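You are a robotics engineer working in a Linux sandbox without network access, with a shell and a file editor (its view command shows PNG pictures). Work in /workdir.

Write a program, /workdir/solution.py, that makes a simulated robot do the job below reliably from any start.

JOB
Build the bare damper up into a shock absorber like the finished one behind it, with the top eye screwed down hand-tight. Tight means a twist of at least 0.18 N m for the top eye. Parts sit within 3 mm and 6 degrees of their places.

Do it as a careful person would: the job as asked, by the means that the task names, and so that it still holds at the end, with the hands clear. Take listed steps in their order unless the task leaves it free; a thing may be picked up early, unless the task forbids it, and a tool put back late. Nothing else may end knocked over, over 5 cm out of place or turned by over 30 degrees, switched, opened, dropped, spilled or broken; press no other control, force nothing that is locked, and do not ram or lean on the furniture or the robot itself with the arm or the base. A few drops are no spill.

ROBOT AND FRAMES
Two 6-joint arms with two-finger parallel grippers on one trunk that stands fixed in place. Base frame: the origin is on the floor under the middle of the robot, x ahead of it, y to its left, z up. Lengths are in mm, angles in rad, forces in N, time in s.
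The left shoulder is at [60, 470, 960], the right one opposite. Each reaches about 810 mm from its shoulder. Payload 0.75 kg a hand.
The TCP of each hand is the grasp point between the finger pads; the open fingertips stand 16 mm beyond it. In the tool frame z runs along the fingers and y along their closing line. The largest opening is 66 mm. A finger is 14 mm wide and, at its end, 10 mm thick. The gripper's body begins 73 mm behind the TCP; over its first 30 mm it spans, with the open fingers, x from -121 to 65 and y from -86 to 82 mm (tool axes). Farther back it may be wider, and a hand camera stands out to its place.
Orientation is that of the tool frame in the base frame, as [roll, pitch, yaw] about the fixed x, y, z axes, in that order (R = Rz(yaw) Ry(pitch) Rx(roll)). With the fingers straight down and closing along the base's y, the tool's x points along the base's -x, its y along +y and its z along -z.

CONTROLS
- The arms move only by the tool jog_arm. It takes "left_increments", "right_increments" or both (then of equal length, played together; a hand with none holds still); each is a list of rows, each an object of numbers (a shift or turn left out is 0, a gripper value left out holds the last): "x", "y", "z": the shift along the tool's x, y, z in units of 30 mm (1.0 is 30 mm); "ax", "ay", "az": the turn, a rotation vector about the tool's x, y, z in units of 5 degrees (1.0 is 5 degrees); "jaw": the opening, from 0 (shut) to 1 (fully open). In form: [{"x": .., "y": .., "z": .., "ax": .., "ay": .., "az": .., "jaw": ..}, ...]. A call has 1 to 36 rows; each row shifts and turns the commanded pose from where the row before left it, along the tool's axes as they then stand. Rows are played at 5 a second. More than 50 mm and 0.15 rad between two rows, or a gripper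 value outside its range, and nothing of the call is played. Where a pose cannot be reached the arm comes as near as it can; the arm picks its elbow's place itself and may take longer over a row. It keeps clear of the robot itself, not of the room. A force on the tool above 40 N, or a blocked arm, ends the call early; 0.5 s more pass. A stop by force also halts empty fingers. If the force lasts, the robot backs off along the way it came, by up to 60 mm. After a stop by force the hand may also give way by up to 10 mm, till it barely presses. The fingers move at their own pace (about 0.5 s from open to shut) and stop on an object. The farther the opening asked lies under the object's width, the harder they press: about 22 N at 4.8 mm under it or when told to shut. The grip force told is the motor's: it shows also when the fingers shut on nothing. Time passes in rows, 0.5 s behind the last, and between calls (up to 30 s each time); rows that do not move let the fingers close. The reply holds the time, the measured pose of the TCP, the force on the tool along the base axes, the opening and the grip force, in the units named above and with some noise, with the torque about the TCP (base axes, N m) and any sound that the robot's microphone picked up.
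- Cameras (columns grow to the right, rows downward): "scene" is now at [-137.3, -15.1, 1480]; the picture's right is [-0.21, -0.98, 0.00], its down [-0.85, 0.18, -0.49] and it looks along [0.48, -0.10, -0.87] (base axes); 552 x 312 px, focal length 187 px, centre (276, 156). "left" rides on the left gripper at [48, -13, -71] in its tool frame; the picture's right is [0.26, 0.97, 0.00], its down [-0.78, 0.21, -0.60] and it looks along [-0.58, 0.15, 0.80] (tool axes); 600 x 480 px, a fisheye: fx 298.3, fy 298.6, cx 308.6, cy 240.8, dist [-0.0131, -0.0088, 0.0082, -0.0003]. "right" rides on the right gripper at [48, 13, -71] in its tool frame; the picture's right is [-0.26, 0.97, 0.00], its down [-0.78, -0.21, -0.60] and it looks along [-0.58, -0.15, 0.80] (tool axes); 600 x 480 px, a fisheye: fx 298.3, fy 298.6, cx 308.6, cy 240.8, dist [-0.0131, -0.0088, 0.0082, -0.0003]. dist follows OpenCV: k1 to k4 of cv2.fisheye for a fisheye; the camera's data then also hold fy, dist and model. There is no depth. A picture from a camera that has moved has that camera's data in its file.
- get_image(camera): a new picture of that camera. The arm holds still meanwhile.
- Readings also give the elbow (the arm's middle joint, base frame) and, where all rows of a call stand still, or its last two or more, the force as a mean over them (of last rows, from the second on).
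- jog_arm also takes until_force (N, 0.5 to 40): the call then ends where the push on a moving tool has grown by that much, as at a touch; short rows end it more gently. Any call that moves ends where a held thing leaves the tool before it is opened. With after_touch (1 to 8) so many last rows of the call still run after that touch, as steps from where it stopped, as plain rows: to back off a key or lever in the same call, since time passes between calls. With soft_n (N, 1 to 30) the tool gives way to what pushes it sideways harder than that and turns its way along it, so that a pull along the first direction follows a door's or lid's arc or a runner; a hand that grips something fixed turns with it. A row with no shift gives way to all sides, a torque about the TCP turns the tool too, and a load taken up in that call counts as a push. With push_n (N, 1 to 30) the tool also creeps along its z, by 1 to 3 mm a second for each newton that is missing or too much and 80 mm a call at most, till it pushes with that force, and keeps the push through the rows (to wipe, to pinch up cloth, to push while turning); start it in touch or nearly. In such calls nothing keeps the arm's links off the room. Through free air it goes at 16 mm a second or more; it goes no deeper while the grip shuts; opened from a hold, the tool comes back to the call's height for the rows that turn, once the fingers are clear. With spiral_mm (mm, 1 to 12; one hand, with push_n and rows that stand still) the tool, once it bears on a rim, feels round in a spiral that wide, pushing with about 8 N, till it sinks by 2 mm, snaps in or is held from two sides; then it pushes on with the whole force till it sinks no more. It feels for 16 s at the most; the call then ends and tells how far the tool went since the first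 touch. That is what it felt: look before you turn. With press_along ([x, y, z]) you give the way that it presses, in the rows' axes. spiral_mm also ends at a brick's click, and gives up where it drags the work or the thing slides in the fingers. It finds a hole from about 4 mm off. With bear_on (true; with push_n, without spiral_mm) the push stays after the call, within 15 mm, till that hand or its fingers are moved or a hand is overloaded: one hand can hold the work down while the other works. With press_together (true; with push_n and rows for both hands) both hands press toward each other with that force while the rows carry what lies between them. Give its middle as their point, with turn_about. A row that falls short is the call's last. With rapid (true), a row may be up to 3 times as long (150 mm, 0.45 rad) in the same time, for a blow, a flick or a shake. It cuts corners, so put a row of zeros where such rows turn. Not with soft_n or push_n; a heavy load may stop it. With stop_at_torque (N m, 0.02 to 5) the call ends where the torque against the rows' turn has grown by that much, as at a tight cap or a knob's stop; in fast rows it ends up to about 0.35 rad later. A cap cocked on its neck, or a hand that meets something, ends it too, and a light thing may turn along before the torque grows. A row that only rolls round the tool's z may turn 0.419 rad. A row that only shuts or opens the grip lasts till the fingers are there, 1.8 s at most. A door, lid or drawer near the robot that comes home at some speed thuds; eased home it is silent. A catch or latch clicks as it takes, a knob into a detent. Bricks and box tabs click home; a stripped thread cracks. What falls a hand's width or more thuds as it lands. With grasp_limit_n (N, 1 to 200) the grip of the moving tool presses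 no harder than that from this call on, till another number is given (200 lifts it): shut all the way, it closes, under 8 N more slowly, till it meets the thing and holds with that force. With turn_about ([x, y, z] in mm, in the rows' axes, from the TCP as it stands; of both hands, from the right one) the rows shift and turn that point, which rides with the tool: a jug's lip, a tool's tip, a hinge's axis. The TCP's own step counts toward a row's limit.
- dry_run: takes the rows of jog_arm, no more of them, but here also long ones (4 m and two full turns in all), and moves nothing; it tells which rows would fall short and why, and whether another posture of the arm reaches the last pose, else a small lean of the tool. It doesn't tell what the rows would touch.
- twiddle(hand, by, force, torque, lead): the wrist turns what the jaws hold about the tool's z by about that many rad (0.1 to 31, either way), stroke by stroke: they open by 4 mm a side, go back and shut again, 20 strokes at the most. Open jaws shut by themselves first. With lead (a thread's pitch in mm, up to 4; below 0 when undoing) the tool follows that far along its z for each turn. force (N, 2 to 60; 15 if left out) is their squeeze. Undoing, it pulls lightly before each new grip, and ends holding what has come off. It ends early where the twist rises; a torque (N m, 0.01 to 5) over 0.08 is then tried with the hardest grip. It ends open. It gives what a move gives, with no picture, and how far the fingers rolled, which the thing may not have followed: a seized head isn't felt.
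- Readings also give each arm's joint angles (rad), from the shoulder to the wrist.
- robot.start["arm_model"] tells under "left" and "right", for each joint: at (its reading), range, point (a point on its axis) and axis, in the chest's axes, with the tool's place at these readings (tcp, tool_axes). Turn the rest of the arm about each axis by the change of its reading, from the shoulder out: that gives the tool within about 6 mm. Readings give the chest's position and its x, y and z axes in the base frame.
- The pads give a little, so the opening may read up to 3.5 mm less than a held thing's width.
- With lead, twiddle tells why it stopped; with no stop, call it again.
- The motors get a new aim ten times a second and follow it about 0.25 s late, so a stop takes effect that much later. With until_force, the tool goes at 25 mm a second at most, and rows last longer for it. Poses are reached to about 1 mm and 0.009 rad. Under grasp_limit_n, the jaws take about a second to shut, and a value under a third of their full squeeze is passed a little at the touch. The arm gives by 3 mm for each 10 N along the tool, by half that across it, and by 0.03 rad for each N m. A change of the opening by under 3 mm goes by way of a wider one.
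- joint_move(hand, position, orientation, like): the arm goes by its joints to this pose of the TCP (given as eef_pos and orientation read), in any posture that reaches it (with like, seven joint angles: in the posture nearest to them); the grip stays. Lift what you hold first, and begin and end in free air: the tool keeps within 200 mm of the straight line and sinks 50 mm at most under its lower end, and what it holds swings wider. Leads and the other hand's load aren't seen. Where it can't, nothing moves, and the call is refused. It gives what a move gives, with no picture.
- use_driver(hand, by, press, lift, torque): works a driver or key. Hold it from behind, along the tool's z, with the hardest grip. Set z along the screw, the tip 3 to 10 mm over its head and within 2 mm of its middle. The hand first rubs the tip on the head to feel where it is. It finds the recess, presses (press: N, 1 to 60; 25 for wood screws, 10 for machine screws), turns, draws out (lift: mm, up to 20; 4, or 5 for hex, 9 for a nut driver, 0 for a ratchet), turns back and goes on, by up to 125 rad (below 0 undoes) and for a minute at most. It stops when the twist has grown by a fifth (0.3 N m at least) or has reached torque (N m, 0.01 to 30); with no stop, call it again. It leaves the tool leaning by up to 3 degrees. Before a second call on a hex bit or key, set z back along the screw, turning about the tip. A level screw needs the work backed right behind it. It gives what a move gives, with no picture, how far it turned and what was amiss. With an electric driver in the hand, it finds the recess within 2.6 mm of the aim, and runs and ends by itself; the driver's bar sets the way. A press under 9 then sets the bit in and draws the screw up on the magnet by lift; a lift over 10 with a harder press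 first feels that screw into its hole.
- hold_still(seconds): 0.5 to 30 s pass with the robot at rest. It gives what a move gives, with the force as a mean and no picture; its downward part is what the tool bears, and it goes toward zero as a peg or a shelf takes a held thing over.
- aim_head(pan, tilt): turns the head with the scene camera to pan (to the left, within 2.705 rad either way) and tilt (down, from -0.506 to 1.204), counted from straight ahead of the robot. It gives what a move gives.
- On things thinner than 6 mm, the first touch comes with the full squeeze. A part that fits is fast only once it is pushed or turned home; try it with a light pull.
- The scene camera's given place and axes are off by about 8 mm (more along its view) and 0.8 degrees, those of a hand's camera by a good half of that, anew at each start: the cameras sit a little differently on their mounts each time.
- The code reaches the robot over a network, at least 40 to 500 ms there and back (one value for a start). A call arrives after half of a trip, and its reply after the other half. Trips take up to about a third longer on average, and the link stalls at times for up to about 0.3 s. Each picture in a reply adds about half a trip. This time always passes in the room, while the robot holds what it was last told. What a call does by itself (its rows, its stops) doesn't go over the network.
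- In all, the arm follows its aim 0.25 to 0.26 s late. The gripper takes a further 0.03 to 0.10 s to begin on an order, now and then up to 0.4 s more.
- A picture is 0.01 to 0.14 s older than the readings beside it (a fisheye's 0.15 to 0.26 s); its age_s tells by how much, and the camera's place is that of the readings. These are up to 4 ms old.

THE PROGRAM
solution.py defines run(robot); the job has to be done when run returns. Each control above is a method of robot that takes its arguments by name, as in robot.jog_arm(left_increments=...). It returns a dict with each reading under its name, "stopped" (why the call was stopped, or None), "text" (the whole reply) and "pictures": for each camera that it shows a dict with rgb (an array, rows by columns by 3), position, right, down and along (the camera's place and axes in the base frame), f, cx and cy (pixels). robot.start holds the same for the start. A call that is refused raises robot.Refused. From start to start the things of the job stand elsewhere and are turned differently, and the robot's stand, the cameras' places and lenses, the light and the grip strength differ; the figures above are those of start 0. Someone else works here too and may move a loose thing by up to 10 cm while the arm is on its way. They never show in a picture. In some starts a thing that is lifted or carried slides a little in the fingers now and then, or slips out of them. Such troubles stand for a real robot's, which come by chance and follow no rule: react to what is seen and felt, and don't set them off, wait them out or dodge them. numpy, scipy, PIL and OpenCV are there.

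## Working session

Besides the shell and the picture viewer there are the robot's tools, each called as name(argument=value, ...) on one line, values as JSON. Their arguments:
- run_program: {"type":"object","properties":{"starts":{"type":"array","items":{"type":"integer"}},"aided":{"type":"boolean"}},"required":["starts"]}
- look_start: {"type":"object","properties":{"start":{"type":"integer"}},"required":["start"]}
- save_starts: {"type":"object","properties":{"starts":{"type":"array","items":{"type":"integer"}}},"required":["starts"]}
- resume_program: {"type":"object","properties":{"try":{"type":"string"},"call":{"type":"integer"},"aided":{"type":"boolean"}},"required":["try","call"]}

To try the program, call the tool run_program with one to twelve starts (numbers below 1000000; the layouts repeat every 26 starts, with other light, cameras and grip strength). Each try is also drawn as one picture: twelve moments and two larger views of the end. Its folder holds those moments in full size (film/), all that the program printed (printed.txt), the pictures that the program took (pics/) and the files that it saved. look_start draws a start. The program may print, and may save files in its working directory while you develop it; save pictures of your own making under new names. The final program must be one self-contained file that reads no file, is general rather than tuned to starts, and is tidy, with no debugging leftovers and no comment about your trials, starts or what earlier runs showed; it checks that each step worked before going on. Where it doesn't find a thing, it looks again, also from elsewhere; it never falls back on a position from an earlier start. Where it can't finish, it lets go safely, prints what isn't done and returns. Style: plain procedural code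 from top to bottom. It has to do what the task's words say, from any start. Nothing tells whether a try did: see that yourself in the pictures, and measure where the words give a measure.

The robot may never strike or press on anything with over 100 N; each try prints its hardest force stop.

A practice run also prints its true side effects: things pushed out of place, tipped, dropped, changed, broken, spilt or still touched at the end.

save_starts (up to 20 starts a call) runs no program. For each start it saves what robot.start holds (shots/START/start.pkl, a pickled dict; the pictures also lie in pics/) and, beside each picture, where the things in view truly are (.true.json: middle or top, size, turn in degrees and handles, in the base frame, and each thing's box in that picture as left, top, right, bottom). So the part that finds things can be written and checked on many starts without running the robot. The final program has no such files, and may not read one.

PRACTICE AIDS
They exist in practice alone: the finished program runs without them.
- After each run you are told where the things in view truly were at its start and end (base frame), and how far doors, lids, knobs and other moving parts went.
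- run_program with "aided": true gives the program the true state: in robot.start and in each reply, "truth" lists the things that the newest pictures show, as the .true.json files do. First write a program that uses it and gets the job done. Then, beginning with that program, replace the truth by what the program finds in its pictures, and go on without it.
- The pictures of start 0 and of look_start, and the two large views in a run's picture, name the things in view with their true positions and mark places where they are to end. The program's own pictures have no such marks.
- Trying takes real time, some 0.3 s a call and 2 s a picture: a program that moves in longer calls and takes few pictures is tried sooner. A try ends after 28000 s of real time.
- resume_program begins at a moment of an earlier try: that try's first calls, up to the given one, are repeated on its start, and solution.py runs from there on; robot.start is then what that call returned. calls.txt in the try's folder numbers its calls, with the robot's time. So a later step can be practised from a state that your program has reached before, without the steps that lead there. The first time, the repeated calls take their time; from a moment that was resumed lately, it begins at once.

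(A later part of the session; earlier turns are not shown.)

run_program(starts=[145,146,147,148,149,150,151,153])

```text
start 145: the program ran to its end; ended at 523 s after 185 calls; force stops 0; side effects: none; picture: runs/047_start145/film.png
truly, at the start (base frame, mm): spring collar middle [305.0, -294.0, 739.0], turned 165.0 degrees; yellow bump stop middle [248.0, -83.0, 741.0], turned -81.0 degrees; red shock spring middle [433.0, 26.0, 787.0], turned -113.0 degrees; black spring cap middle [434.0, -248.0, 739.0], turned 79.0 degrees; top eye middle [446.0, -106.0, 754.0], turned -130.0 degrees; silver gear shaft middle [370.0, -465.0, 777.0], turned 90.0 degrees; small red-sealed bearing middle [285.0, -465.0, 742.0], turned 90.0 degrees; brown gear shaft middle [370.0, -529.0, 777.0], turned 90.0 degrees; shaft block middle [325.0, -497.0, 742.0], turned -90.0 degrees; large red-sealed bearing middle [285.0, -529.0, 744.0], turned 90.0 degrees; medium brown gear middle [495.0, -485.0, 740.0], turned -120.0 degrees
truly, at the end (base frame, mm): spring collar middle [330.0, -100.0, 783.0], turned -166.0 degrees; yellow bump stop middle [330.0, -100.0, 856.0], turned 25.0 degrees; red shock spring middle [331.0, -99.0, 839.0], turned -112.0 degrees; black spring cap middle [330.0, -100.0, 900.0], turned -25.0 degrees; top eye middle [330.0, -100.0, 933.0], turned -158.0 degrees; silver gear shaft middle [370.0, -465.0, 777.0], turned 90.0 degrees; brown gear shaft middle [370.0, -529.0, 777.0], turned 90.0 degrees; small red-sealed bearing middle [285.0, -465.0, 742.0], turned 90.0 degrees; shaft block middle [325.0, -497.0, 742.0], turned -90.0 degrees; large red-sealed bearing middle [285.0, -529.0, 744.0], turned 90.0 degrees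; medium brown gear middle [495.0, -485.0, 740.0], turned -120.0 degrees; small silver gear middle [495.0, -570.0, 740.0], turned 70.0 degrees
The top eye stands a twist of 0.49 N m.
The shock absorber is built and its top eye is tight.

start 146: the program ran to its end; ended at 654 s after 202 calls; force stops 0; side effects: none; picture: runs/047_start146/film.png
truly, at the start (base frame, mm): spring collar middle [408.0, -259.0, 739.0], turned -21.0 degrees; yellow bump stop middle [442.0, -92.0, 741.0], turned 54.0 degrees; red shock spring middle [406.0, -31.0, 787.0], turned -85.0 degrees; black spring cap middle [512.0, -190.0, 739.0], turned -133.0 degrees; top eye middle [600.0, -97.0, 754.0], turned 124.0 degrees; silver gear shaft middle [370.0, -565.0, 777.0], turned 90.0 degrees; small red-sealed bearing middle [285.0, -565.0, 742.0], turned 90.0 degrees; brown gear shaft middle [370.0, -629.0, 777.0], turned 90.0 degrees; shaft block middle [325.0, -597.0, 742.0], turned -90.0 degrees; medium brown gear middle [495.0, -585.0, 740.0], turned -120.0 degrees
truly, at the end (base frame, mm): spring collar middle [330.0, -200.0, 783.0], turned 31.0 degrees; yellow bump stop middle [330.0, -200.0, 856.0], turned 3.0 degrees; red shock spring middle [331.0, -199.0, 839.0], turned -95.0 degrees; black spring cap middle [330.0, -200.0, 900.0], turned -127.0 degrees; top eye middle [330.0, -200.0, 933.0], turned 100.0 degrees; silver gear shaft middle [370.0, -565.0, 777.0], turned 90.0 degrees; brown gear shaft middle [370.0, -629.0, 777.0], turned 90.0 degrees; small red-sealed bearing middle [285.0, -565.0, 742.0], turned 90.0 degrees; shaft block middle [325.0, -597.0, 742.0], turned -90.0 degrees; large red-sealed bearing middle [285.0, -629.0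, 744.0], turned 90.0 degrees; medium brown gear middle [495.0, -585.0, 740.0], turned -120.0 degrees
The top eye stands a twist of 0.54 N m.
The shock absorber is built and its top eye is tight.

start 147: the program ran to its end; ended at 593 s after 192 calls; force stops 0; side effects: none; picture: runs/047_start147/film.png
truly, at the start (base frame, mm): spring collar middle [255.0, -108.0, 739.0], turned 40.0 degrees; yellow bump stop middle [298.0, 35.0, 741.0], turned 72.0 degrees; red shock spring middle [415.0, -10.0, 787.0], turned -86.0 degrees; black spring cap middle [348.0, -210.0, 739.0], turned 152.0 degrees; top eye middle [451.0, -129.0, 754.0], turned 145.0 degrees; silver gear shaft middle [370.0, -465.0, 777.0], turned 90.0 degrees; small red-sealed bearing middle [285.0, -465.0, 742.0], turned 90.0 degrees; brown gear shaft middle [370.0, -529.0, 777.0], turned 90.0 degrees; shaft block middle [325.0, -497.0, 742.0], turned -90.0 degrees
truly, at the end (base frame, mm): spring collar middle [331.0, -100.0, 783.0], turned -70.0 degrees; yellow bump stop middle [330.0, -100.0, 856.0], turned 68.0 degrees; red shock spring middle [331.0, -99.0, 839.0], turned -84.0 degrees; black spring cap middle [330.0, -100.0, 900.0], turned 158.0 degrees; top eye middle [330.0, -100.0, 933.0], turned 50.0 degrees; silver gear shaft middle [370.0, -465.0, 777.0], turned 90.0 degrees; brown gear shaft middle [370.0, -529.0, 777.0], turned 90.0 degrees; small red-sealed bearing middle [285.0, -465.0, 742.0], turned 90.0 degrees; shaft block middle [325.0, -497.0, 742.0], turned -90.0 degrees; large red-sealed bearing middle [285.0, -529.0, 744.0], turned 90.0 degrees; medium brown gear middle [495.0, -485.0, 740.0], turned -120.0 degrees; small silver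 gear middle [495.0, -570.0, 740.0], turned 70.0 degrees; large brown gear middle [495.0, -660.0, 740.0], turned -52.0 degrees
The top eye stands a twist of 0.46 N m.
The shock absorber is built and its top eye is tight.

start 148: the program ran to its end; ended at 725 s after 241 calls; force stops 0; side effects: none; picture: runs/047_start148/film.png
truly, at the start (base frame, mm): spring collar middle [352.0, -26.0, 739.0], turned 88.0 degrees; yellow bump stop middle [287.0, -193.0, 741.0], turned -117.0 degrees; red shock spring middle [456.0, 60.0, 787.0], turned -169.0 degrees; black spring cap middle [252.0, -89.0, 739.0], turned 30.0 degrees; top eye middle [329.0, 236.0, 754.0], turned -137.0 degrees; silver gear shaft middle [370.0, -315.0, 777.0], turned 90.0 degrees; small red-sealed bearing middle [285.0, -315.0, 742.0], turned 90.0 degrees; brown gear shaft middle [370.0, -379.0, 777.0], turned 90.0 degrees; shaft block middle [325.0, -347.0, 742.0], turned -90.0 degrees; large red-sealed bearing middle [285.0, -379.0, 744.0], turned 90.0 degrees
truly, at the end (base frame, mm): spring collar middle [330.0, 50.0, 783.0], turned 37.0 degrees; yellow bump stop middle [330.0, 50.0, 856.0], turned 30.0 degrees; red shock spring middle [330.0, 49.0, 839.0], turned 166.0 degrees; black spring cap middle [330.0, 50.0, 900.0], turned -110.0 degrees; top eye middle [330.0, 50.0, 933.0], turned 88.0 degrees; brown gear shaft middle [370.0, -379.0, 777.0], turned 90.0 degrees; silver gear shaft middle [370.0, -315.0, 777.0], turned 90.0 degrees; large red-sealed bearing middle [285.0, -379.0, 744.0], turned 90.0 degrees; shaft block middle [325.0, -347.0, 742.0], turned -90.0 degrees; small red-sealed bearing middle [285.0, -315.0, 742.0], turned 90.0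 degrees; small silver gear middle [495.0, -420.0, 740.0], turned 70.0 degrees; large brown gear middle [495.0, -510.0, 740.0], turned -52.0 degrees; medium brown gear middle [495.0, -335.0, 740.0], turned -120.0 degrees; long gear tray middle [495.0, -555.0, 735.0], turned -90.0 degrees; large silver gear middle [495.0, -595.0, 740.0], turned -137.0 degrees
Looking again, as the collar has left the fingers.
Looking again, as the top eye has left the fingers.
The top eye stands a twist of 0.42 N m.
The shock absorber is built and its top eye is tight.

start 149: the program ran to its end; ended at 665 s after 193 calls; force stops 0; side effects: none; picture: runs/047_start149/film.png
truly, at the start (base frame, mm): spring collar middle [362.0, 194.0, 739.0], turned 138.0 degrees; yellow bump stop middle [410.0, -3.0, 741.0], turned -71.0 degrees; red shock spring middle [309.0, -8.0, 787.0], turned 48.0 degrees; black spring cap middle [400.0, -144.0, 739.0], turned -8.0 degrees; top eye middle [476.0, 89.0, 754.0], turned -40.0 degrees; silver gear shaft middle [420.0, -265.0, 777.0], turned 90.0 degrees; small red-sealed bearing middle [335.0, -265.0, 742.0], turned 90.0 degrees; brown gear shaft middle [420.0, -329.0, 777.0], turned 90.0 degrees; shaft block middle [375.0, -297.0, 742.0], turned -90.0 degrees; large red-sealed bearing middle [335.0, -329.0, 744.0], turned 90.0 degrees
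truly, at the end (base frame, mm): spring collar middle [380.0, 100.0, 783.0], turned -14.0 degrees; yellow bump stop middle [380.0, 100.0, 856.0], turned -121.0 degrees; red shock spring middle [380.0, 99.0, 839.0], turned 62.0 degrees; black spring cap middle [380.0, 100.0, 900.0], turned 123.0 degrees; top eye middle [380.0, 100.0, 933.0], turned 8.0 degrees; brown gear shaft middle [420.0, -329.0, 777.0], turned 90.0 degrees; large red-sealed bearing middle [335.0, -329.0, 744.0], turned 90.0 degrees; silver gear shaft middle [420.0, -265.0, 777.0], turned 90.0 degrees; shaft block middle [375.0, -297.0, 742.0], turned -90.0 degrees; small red-sealed bearing middle [335.0, -265.0, 742.0], turned 90.0 degrees; large brown gear middle [545.0, -460.0, 740.0], turned -52.0 degrees; small silver gear middle [545.0, -370.0, 740.0], turned 70.0 degrees; long gear tray middle [545.0, -505.0, 735.0], turned -90.0 degrees; large silver gear middle [545.0, -545.0, 740.0], turned -137.0 degrees; medium brown gear middle [545.0, -285.0, 740.0], turned -120.0 degrees
The top eye stands a twist of 0.47 N m.
The shock absorber is built and its top eye is tight.

start 150: the program ran to its end; ended at 611 s after 205 calls; force stops 0; side effects: none; picture: runs/047_start150/film.png
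truly, at the start (base frame, mm): spring collar middle [254.0, -1.0, 739.0], turned 8.0 degrees; yellow bump stop middle [238.0, -95.0, 741.0], turned -58.0 degrees; red shock spring middle [488.0, -141.0, 787.0], turned -161.0 degrees; black spring cap middle [534.0, 53.0, 739.0], turned 114.0 degrees; top eye middle [364.0, 32.0, 754.0], turned -105.0 degrees; silver gear shaft middle [370.0, -465.0, 777.0], turned 90.0 degrees; small red-sealed bearing middle [285.0, -465.0, 742.0], turned 90.0 degrees; brown gear shaft middle [370.0, -529.0, 777.0], turned 90.0 degrees; shaft block middle [325.0, -497.0, 742.0], turned -90.0 degrees; medium brown gear middle [495.0, -485.0, 740.0], turned -120.0 degrees; large red-sealed bearing middle [285.0, -529.0, 744.0], turned 90.0 degrees
truly, at the end (base frame, mm): spring collar middle [330.0, -100.0, 783.0], turned 68.0 degrees; yellow bump stop middle [330.0, -100.0, 856.0], turned -150.0 degrees; red shock spring middle [329.0, -99.0, 839.0], turned -153.0 degrees; black spring cap middle [330.0, -100.0, 900.0], turned 73.0 degrees; top eye middle [330.0, -100.0, 933.0], turned -159.0 degrees; silver gear shaft middle [370.0, -465.0, 777.0], turned 90.0 degrees; brown gear shaft middle [370.0, -529.0, 777.0], turned 90.0 degrees; small red-sealed bearing middle [285.0, -465.0, 742.0], turned 90.0 degrees; shaft block middle [325.0, -497.0, 742.0], turned -90.0 degrees; large red-sealed bearing middle [285.0, -529.0, 744.0], turned 90.0 degrees; medium brown gear middle [495.0, -485.0, 740.0], turned -120.0 degrees; small silver gear middle [495.0, -570.0, 740.0], turned 70.0 degrees
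The top eye stands a twist of 0.43 N m.
The shock absorber is built and its top eye is tight.

start 151: the program ran to its end; ended at 543 s after 193 calls; force stops 0; side effects: none; picture: runs/047_start151/film.png
truly, at the start (base frame, mm): spring collar middle [353.0, 41.0, 739.0], turned 175.0 degrees; yellow bump stop middle [364.0, -184.0, 741.0], turned -158.0 degrees; red shock spring middle [505.0, 23.0, 787.0], turned -150.0 degrees; black spring cap middle [359.0, -253.0, 739.0], turned 38.0 degrees; top eye middle [441.0, 50.0, 754.0], turned -80.0 degrees
truly, at the end (base frame, mm): spring collar middle [431.0, -100.0, 783.0], turned 170.0 degrees; yellow bump stop middle [430.0, -100.0, 856.0], turned 150.0 degrees; red shock spring middle [431.0, -99.0, 839.0], turned -130.0 degrees; black spring cap middle [430.0, -100.0, 900.0], turned 48.0 degrees; top eye middle [430.0, -100.0, 933.0], turned -88.0 degrees; silver gear shaft middle [470.0, -465.0, 777.0], turned 90.0 degrees; small red-sealed bearing middle [385.0, -465.0, 742.0], turned 90.0 degrees; brown gear shaft middle [470.0, -529.0, 777.0], turned 90.0 degrees; large red-sealed bearing middle [385.0, -529.0, 744.0], turned 90.0 degrees; shaft block middle [425.0, -497.0, 742.0], turned -90.0 degrees
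The top eye stands a twist of 0.42 N m.
The shock absorber is built and its top eye is tight.

start 153: the program ran to its end; ended at 593 s after 196 calls; force stops 0; side effects: none; picture: runs/047_start153/film.png
truly, at the start (base frame, mm): spring collar middle [299.0, -243.0, 739.0], turned 16.0 degrees; yellow bump stop middle [371.0, -60.0, 741.0], turned 149.0 degrees; red shock spring middle [316.0, 26.0, 787.0], turned -73.0 degrees; black spring cap middle [395.0, -260.0, 739.0], turned 36.0 degrees; top eye middle [463.0, -230.0, 754.0], turned -125.0 degrees; silver gear shaft middle [370.0, -515.0, 777.0], turned 90.0 degrees; small red-sealed bearing middle [285.0, -515.0, 742.0], turned 90.0 degrees; brown gear shaft middle [370.0, -579.0, 777.0], turned 90.0 degrees; shaft block middle [325.0, -547.0, 742.0], turned -90.0 degrees; large red-sealed bearing middle [285.0, -579.0, 744.0], turned 90.0 degrees; medium brown gear middle [495.0, -535.0, 740.0], turned -120.0 degrees
truly, at the end (base frame, mm): spring collar middle [330.0, -150.0, 783.0], turned 29.0 degrees; yellow bump stop middle [330.0, -150.0, 856.0], turned -86.0 degrees; red shock spring middle [330.0, -149.0, 839.0], turned -79.0 degrees; black spring cap middle [330.0, -150.0, 900.0], turned 59.0 degrees; top eye middle [330.0, -150.0, 933.0], turned -75.0 degrees; silver gear shaft middle [370.0, -515.0, 777.0], turned 90.0 degrees; brown gear shaft middle [370.0, -579.0, 777.0], turned 90.0 degrees; small red-sealed bearing middle [285.0, -515.0, 742.0], turned 90.0 degrees; shaft block middle [325.0, -547.0, 742.0], turned -90.0 degrees; large red-sealed bearing middle [285.0, -579.0, 744.0], turned 90.0 degrees; medium brown gear middle [495.0,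 -535.0, 740.0], turned -120.0 degrees
Looking again, as the spring has left the fingers.
The top eye stands a twist of 0.51 N m.
The shock absorber is built and its top eye is tight.
```

View /workdir/runs/047_start148/film.png

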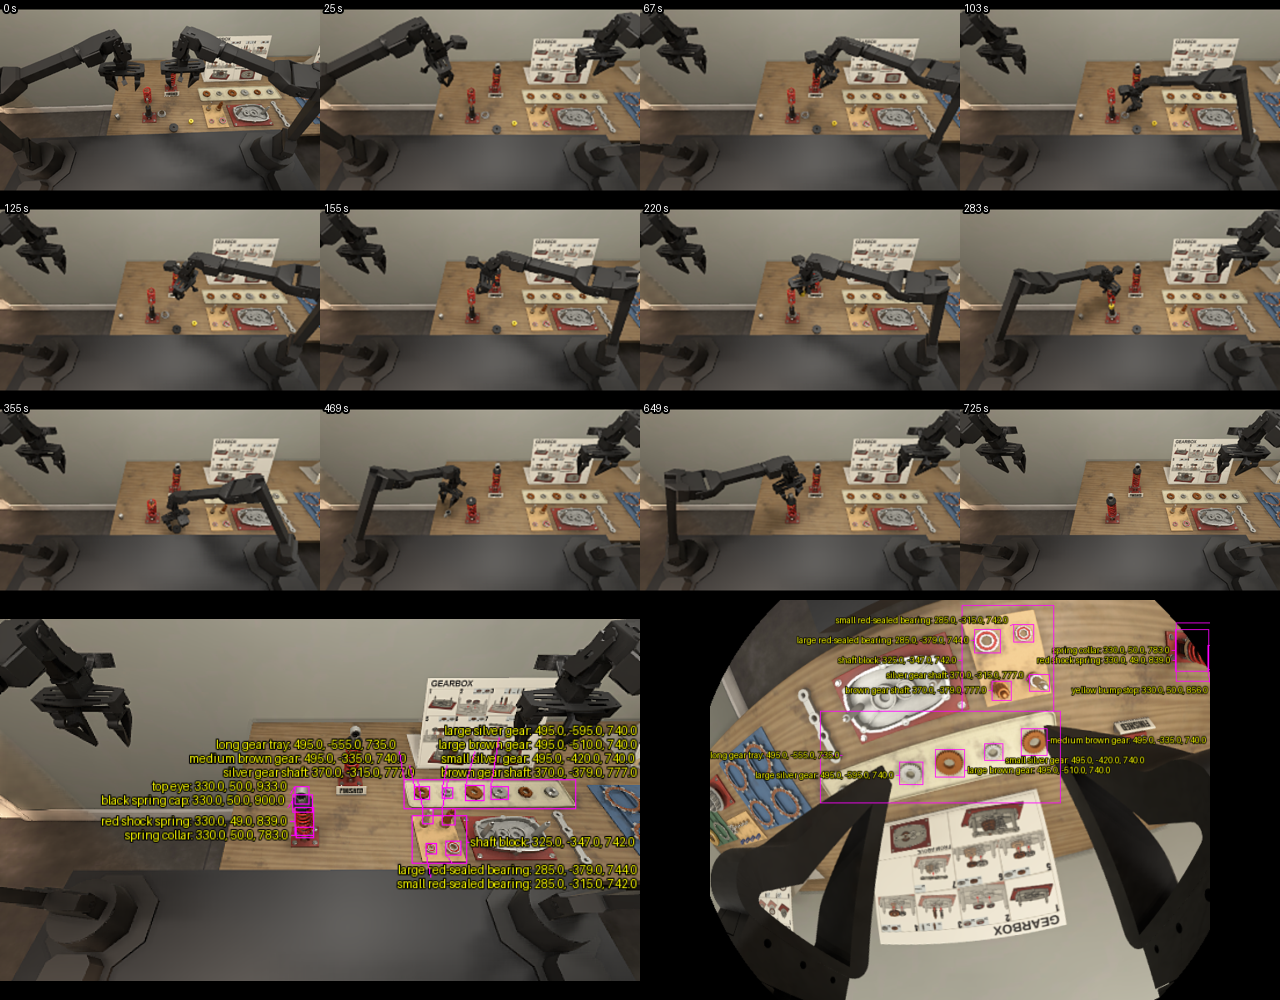

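run_program(starts=[154,155,156,157,158,159,161,162])

```text
start 154: the program ran to its end; ended at 15 s after 10 calls; force stops 0; side effects: none; picture: runs/048_start154/film.png
truly, at the start (base frame, mm): spring collar middle [481.0, -101.0, 739.0], turned -158.0 degrees; yellow bump stop middle [293.0, -144.0, 741.0], turned 113.0 degrees; red shock spring middle [306.0, -208.0, 787.0], turned -86.0 degrees; black spring cap middle [371.0, -320.0, 739.0], turned 88.0 degrees; top eye middle [358.0, 29.0, 754.0], turned -116.0 degrees; silver gear shaft middle [420.0, -465.0, 777.0], turned 90.0 degrees; small red-sealed bearing middle [335.0, -465.0, 742.0], turned 90.0 degrees; brown gear shaft middle [420.0, -529.0, 777.0], turned 90.0 degrees
truly, at the end (base frame, mm): spring collar middle [481.0, -101.0, 739.0], turned -158.0 degrees; yellow bump stop middle [293.0, -144.0, 741.0], turned 113.0 degrees; red shock spring middle [306.0, -208.0, 787.0], turned -86.0 degrees; black spring cap middle [371.0, -320.0, 739.0], turned 88.0 degrees; top eye middle [358.0, 29.0, 754.0], turned -116.0 degrees; silver gear shaft middle [420.0, -465.0, 777.0], turned 90.0 degrees; brown gear shaft middle [420.0, -529.0, 777.0], turned 90.0 degrees; small red-sealed bearing middle [335.0, -465.0, 742.0], turned 90.0 degrees; large red-sealed bearing middle [335.0, -529.0, 744.0], turned 90.0 degrees; shaft block middle [375.0, -497.0, 742.0], turned -90.0 degrees; medium brown gear middle [545.0, -485.0, 740.0], turned -120.0 degrees; small silver gear middle [545.0, -570.0, 740.0], turned 70.0 degrees
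Stopped, as the damper is not to be seen. Not done: fit the collar, fit the bump stop, fit the spring, fit the cap, fit the top eye, screw the top eye down.

start 155: the program ran to its end; ended at 564 s after 207 calls; force stops 0; side effects: none; picture: runs/048_start155/film.png
truly, at the start (base frame, mm): spring collar middle [349.0, -223.0, 739.0], turned 43.0 degrees; yellow bump stop middle [472.0, -154.0, 741.0], turned 156.0 degrees; red shock spring middle [563.0, -10.0, 787.0], turned -91.0 degrees; black spring cap middle [481.0, -259.0, 739.0], turned 104.0 degrees; top eye middle [391.0, 45.0, 754.0], turned -22.0 degrees; silver gear shaft middle [420.0, -465.0, 777.0], turned 90.0 degrees; small red-sealed bearing middle [335.0, -465.0, 742.0], turned 90.0 degrees; brown gear shaft middle [420.0, -529.0, 777.0], turned 90.0 degrees; shaft block middle [375.0, -497.0, 742.0], turned -90.0 degrees; large red-sealed bearing middle [335.0, -529.0, 744.0], turned 90.0 degrees; medium brown gear middle [545.0, -485.0, 740.0], turned -120.0 degrees
truly, at the end (base frame, mm): spring collar middle [380.0, -100.0, 783.0], turned 50.0 degrees; yellow bump stop middle [380.0, -100.0, 856.0], turned -166.0 degrees; red shock spring middle [379.0, -99.0, 839.0], turned -27.0 degrees; black spring cap middle [380.0, -100.0, 900.0], turned -5.0 degrees; top eye middle [380.0, -100.0, 933.0], turned -73.0 degrees; silver gear shaft middle [420.0, -465.0, 777.0], turned 90.0 degrees; brown gear shaft middle [420.0, -529.0, 777.0], turned 90.0 degrees; small red-sealed bearing middle [335.0, -465.0, 742.0], turned 90.0 degrees; large red-sealed bearing middle [335.0, -529.0, 744.0], turned 90.0 degrees; shaft block middle [375.0, -497.0,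 742.0], turned -90.0 degrees; medium brown gear middle [545.0, -485.0, 740.0], turned -120.0 degrees; small silver gear middle [545.0, -570.0, 740.0], turned 70.0 degrees
The top eye stands a twist of 0.45 N m.
The shock absorber is built and its top eye is tight.

start 156: the program ran to its end; ended at 683 s after 232 calls; force stops 0; side effects: none; picture: runs/048_start156/film.png
truly, at the start (base frame, mm): spring collar middle [508.0, -10.0, 739.0], turned -177.0 degrees; yellow bump stop middle [397.0, -9.0, 741.0], turned 54.0 degrees; red shock spring middle [327.0, 158.0, 787.0], turned -143.0 degrees; black spring cap middle [264.0, 64.0, 739.0], turned -39.0 degrees; top eye middle [473.0, 217.0, 754.0], turned -169.0 degrees
truly, at the end (base frame, mm): spring collar middle [375.0, 92.0, 783.0], turned -137.0 degrees; yellow bump stop middle [375.0, 92.0, 856.0], turned 53.0 degrees; red shock spring middle [375.0, 91.0, 839.0], turned -90.0 degrees; black spring cap middle [375.0, 92.0, 900.0], turned 8.0 degrees; top eye middle [375.0, 92.0, 933.0], turned 102.0 degrees
Looking again, as the cap has left the fingers.
Looking again, as the cap has left the fingers.
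The top eye stands a twist of 0.44 N m.
The shock absorber is built and its top eye is tight.

start 157: the program ran to its end; ended at 539 s after 184 calls; force stops 0; side effects: none; picture: runs/048_start157/film.png
truly, at the start (base frame, mm): spring collar middle [306.0, 112.0, 739.0], turned 62.0 degrees; yellow bump stop middle [525.0, -44.0, 741.0], turned 157.0 degrees; red shock spring middle [531.0, 98.0, 787.0], turned 46.0 degrees; black spring cap middle [402.0, -145.0, 739.0], turned -100.0 degrees; top eye middle [309.0, -126.0, 754.0], turned -118.0 degrees
truly, at the end (base frame, mm): spring collar middle [380.0, -50.0, 783.0], turned 36.0 degrees; yellow bump stop middle [380.0, -50.0, 856.0], turned 160.0 degrees; red shock spring middle [380.0, -51.0, 839.0], turned 48.0 degrees; black spring cap middle [380.0, -50.0, 900.0], turned 47.0 degrees; top eye middle [380.0, -50.0, 933.0], turned -77.0 degrees; silver gear shaft middle [420.0, -415.0, 777.0], turned 90.0 degrees; brown gear shaft middle [420.0, -479.0, 777.0], turned 90.0 degrees; small red-sealed bearing middle [335.0, -415.0, 742.0], turned 90.0 degrees; large red-sealed bearing middle [335.0, -479.0, 744.0], turned 90.0 degrees; shaft block middle [375.0, -447.0, 742.0], turned -90.0 degrees; medium brown gear middle [545.0, -435.0, 740.0], turned -120.0 degrees
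The top eye stands a twist of 0.47 N m.
The shock absorber is built and its top eye is tight.

start 158: the program ran to its end; ended at 854 s after 306 calls; force stops 0; side effects: none; picture: runs/048_start158/film.png
truly, at the start (base frame, mm): spring collar middle [258.0, 138.0, 739.0], turned 12.0 degrees; yellow bump stop middle [433.0, 4.0, 741.0], turned -76.0 degrees; red shock spring middle [304.0, 241.0, 787.0], turned -1.0 degrees; black spring cap middle [369.0, -73.0, 739.0], turned -111.0 degrees; top eye middle [351.0, 165.0, 754.0], turned -53.0 degrees; silver gear shaft middle [370.0, -315.0, 777.0], turned 90.0 degrees; small red-sealed bearing middle [285.0, -315.0, 742.0], turned 90.0 degrees; brown gear shaft middle [370.0, -379.0, 777.0], turned 90.0 degrees; shaft block middle [325.0, -347.0, 742.0], turned -90.0 degrees
truly, at the end (base frame, mm): spring collar middle [330.0, 50.0, 783.0], turned -66.0 degrees; yellow bump stop middle [330.0, 50.0, 856.0], turned -67.0 degrees; red shock spring middle [331.0, 49.0, 839.0], turned -10.0 degrees; black spring cap middle [330.0, 50.0, 900.0], turned -138.0 degrees; top eye middle [330.0, 50.0, 933.0], turned 96.0 degrees; brown gear shaft middle [370.0, -379.0, 777.0], turned 90.0 degrees; silver gear shaft middle [370.0, -315.0, 777.0], turned 90.0 degrees; large red-sealed bearing middle [285.0, -379.0, 744.0], turned 90.0 degrees; shaft block middle [325.0, -347.0, 742.0], turned -90.0 degrees; small red-sealed bearing middle [285.0, -315.0, 742.0], turned 90.0 degrees; small silver gear middle [495.0, -420.0, 740.0], turned 70.0 degrees; large brown gear middle [495.0, -510.0, 740.0], turned -52.0 degrees; medium brown gear middle [495.0, -335.0, 740.0], turned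 -120.0 degrees; long gear tray middle [495.0, -555.0, 735.0], turned -90.0 degrees; large silver gear middle [495.0, -595.0, 740.0], turned -137.0 degrees
Looking again, as the left hand is held up on its way.
Looking again, as the spring has left the fingers.
Looking again, as the cap has left the fingers.
Looking again, as the cap has left the fingers.
Looking again, as the top eye has left the fingers.
The top eye stands a twist of 0.43 N m.
The shock absorber is built and its top eye is tight.

start 159: the program ran to its end; ended at 23 s after 11 calls; force stops 0; side effects: none; picture: runs/048_start159/film.png
truly, at the start (base frame, mm): spring collar middle [477.0, -39.0, 739.0], turned 61.0 degrees; yellow bump stop middle [478.0, -204.0, 741.0], turned 121.0 degrees; red shock spring middle [433.0, -123.0, 787.0], turned -105.0 degrees; black spring cap middle [249.0, -245.0, 739.0], turned 164.0 degrees; top eye middle [345.0, 47.0, 754.0], turned -55.0 degrees
truly, at the end (base frame, mm): spring collar middle [477.0, -39.0, 739.0], turned 61.0 degrees; yellow bump stop middle [478.0, -204.0, 741.0], turned 121.0 degrees; red shock spring middle [433.0, -123.0, 787.0], turned -105.0 degrees; black spring cap middle [249.0, -245.0, 739.0], turned 164.0 degrees; top eye middle [345.0, 47.0, 754.0], turned -55.0 degrees; silver gear shaft middle [370.0, -515.0, 777.0], turned 90.0 degrees; brown gear shaft middle [370.0, -579.0, 777.0], turned 90.0 degrees; small red-sealed bearing middle [285.0, -515.0, 742.0], turned 90.0 degrees; shaft block middle [325.0, -547.0, 742.0], turned -90.0 degrees; large red-sealed bearing middle [285.0, -579.0, 744.0], turned 90.0 degrees; medium brown gear middle [495.0, -535.0, 740.0], turned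 -120.0 degrees; small silver gear middle [495.0, -620.0, 740.0], turned 70.0 degrees
Stopped, as the damper is not to be seen. Not done: fit the collar, fit the bump stop, fit the spring, fit the cap, fit the top eye, screw the top eye down.

start 161: the program ran to its end; ended at 721 s after 227 calls; force stops 0; side effects: none; picture: runs/048_start161/film.png
truly, at the start (base frame, mm): spring collar middle [374.0, 224.0, 739.0], turned 176.0 degrees; yellow bump stop middle [454.0, 75.0, 741.0], turned 125.0 degrees; red shock spring middle [422.0, -107.0, 787.0], turned -147.0 degrees; black spring cap middle [290.0, -42.0, 739.0], turned -32.0 degrees; top eye middle [490.0, 189.0, 754.0], turned -83.0 degrees; silver gear shaft middle [370.0, -315.0, 777.0], turned 90.0 degrees; small red-sealed bearing middle [285.0, -315.0, 742.0], turned 90.0 degrees; brown gear shaft middle [370.0, -379.0, 777.0], turned 90.0 degrees; shaft block middle [325.0, -347.0, 742.0], turned -90.0 degrees; large red-sealed bearing middle [285.0, -379.0, 744.0], turned 90.0 degrees
truly, at the end (base frame, mm): spring collar middle [330.0, 50.0, 783.0], turned 155.0 degrees; yellow bump stop middle [330.0, 50.0, 856.0], turned 116.0 degrees; red shock spring middle [331.0, 50.0, 839.0], turned -122.0 degrees; black spring cap middle [330.0, 50.0, 900.0], turned 3.0 degrees; top eye middle [330.0, 50.0, 933.0], turned -86.0 degrees; brown gear shaft middle [370.0, -379.0, 777.0], turned 90.0 degrees; silver gear shaft middle [370.0, -315.0, 777.0], turned 90.0 degrees; large red-sealed bearing middle [285.0, -379.0, 744.0], turned 90.0 degrees; shaft block middle [325.0, -347.0, 742.0], turned -90.0 degrees; small red-sealed bearing middle [285.0, -315.0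, 742.0], turned 90.0 degrees; small silver gear middle [495.0, -420.0, 740.0], turned 70.0 degrees; large brown gear middle [495.0, -510.0, 740.0], turned -52.0 degrees; medium brown gear middle [495.0, -335.0, 740.0], turned -120.0 degrees; long gear tray middle [495.0, -555.0, 735.0], turned -90.0 degrees; large silver gear middle [495.0, -595.0, 740.0], turned -137.0 degrees
The top eye stands a twist of 0.45 N m.
The shock absorber is built and its top eye is tight.

start 162: the program ran to its end; ended at 545 s after 192 calls; force stops 0; side effects: none; picture: runs/048_start162/film.png
truly, at the start (base frame, mm): spring collar middle [383.0, 45.0, 739.0], turned 56.0 degrees; yellow bump stop middle [567.0, -71.0, 741.0], turned -123.0 degrees; red shock spring middle [469.0, 48.0, 787.0], turned -41.0 degrees; black spring cap middle [412.0, -204.0, 739.0], turned 170.0 degrees; top eye middle [347.0, -31.0, 754.0], turned -102.0 degrees
truly, at the end (base frame, mm): spring collar middle [430.0, -50.0, 783.0], turned 58.0 degrees; yellow bump stop middle [430.0, -50.0, 856.0], turned -99.0 degrees; red shock spring middle [431.0, -50.0, 839.0], turned -30.0 degrees; black spring cap middle [430.0, -50.0, 900.0], turned 173.0 degrees; top eye middle [430.0, -50.0, 933.0], turned -72.0 degrees; silver gear shaft middle [470.0, -415.0, 777.0], turned 90.0 degrees; brown gear shaft middle [470.0, -479.0, 777.0], turned 90.0 degrees; small red-sealed bearing middle [385.0, -415.0, 742.0], turned 90.0 degrees; large red-sealed bearing middle [385.0, -479.0, 744.0], turned 90.0 degrees; shaft block middle [425.0, -447.0, 742.0], turned -90.0 degrees; medium brown gear middle [595.0, -435.0, 740.0], turned -120.0 degrees; small silver gear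 middle [595.0, -520.0, 740.0], turned 70.0 degrees
The top eye stands a twist of 0.47 N m.
The shock absorber is built and its top eye is tight.
```

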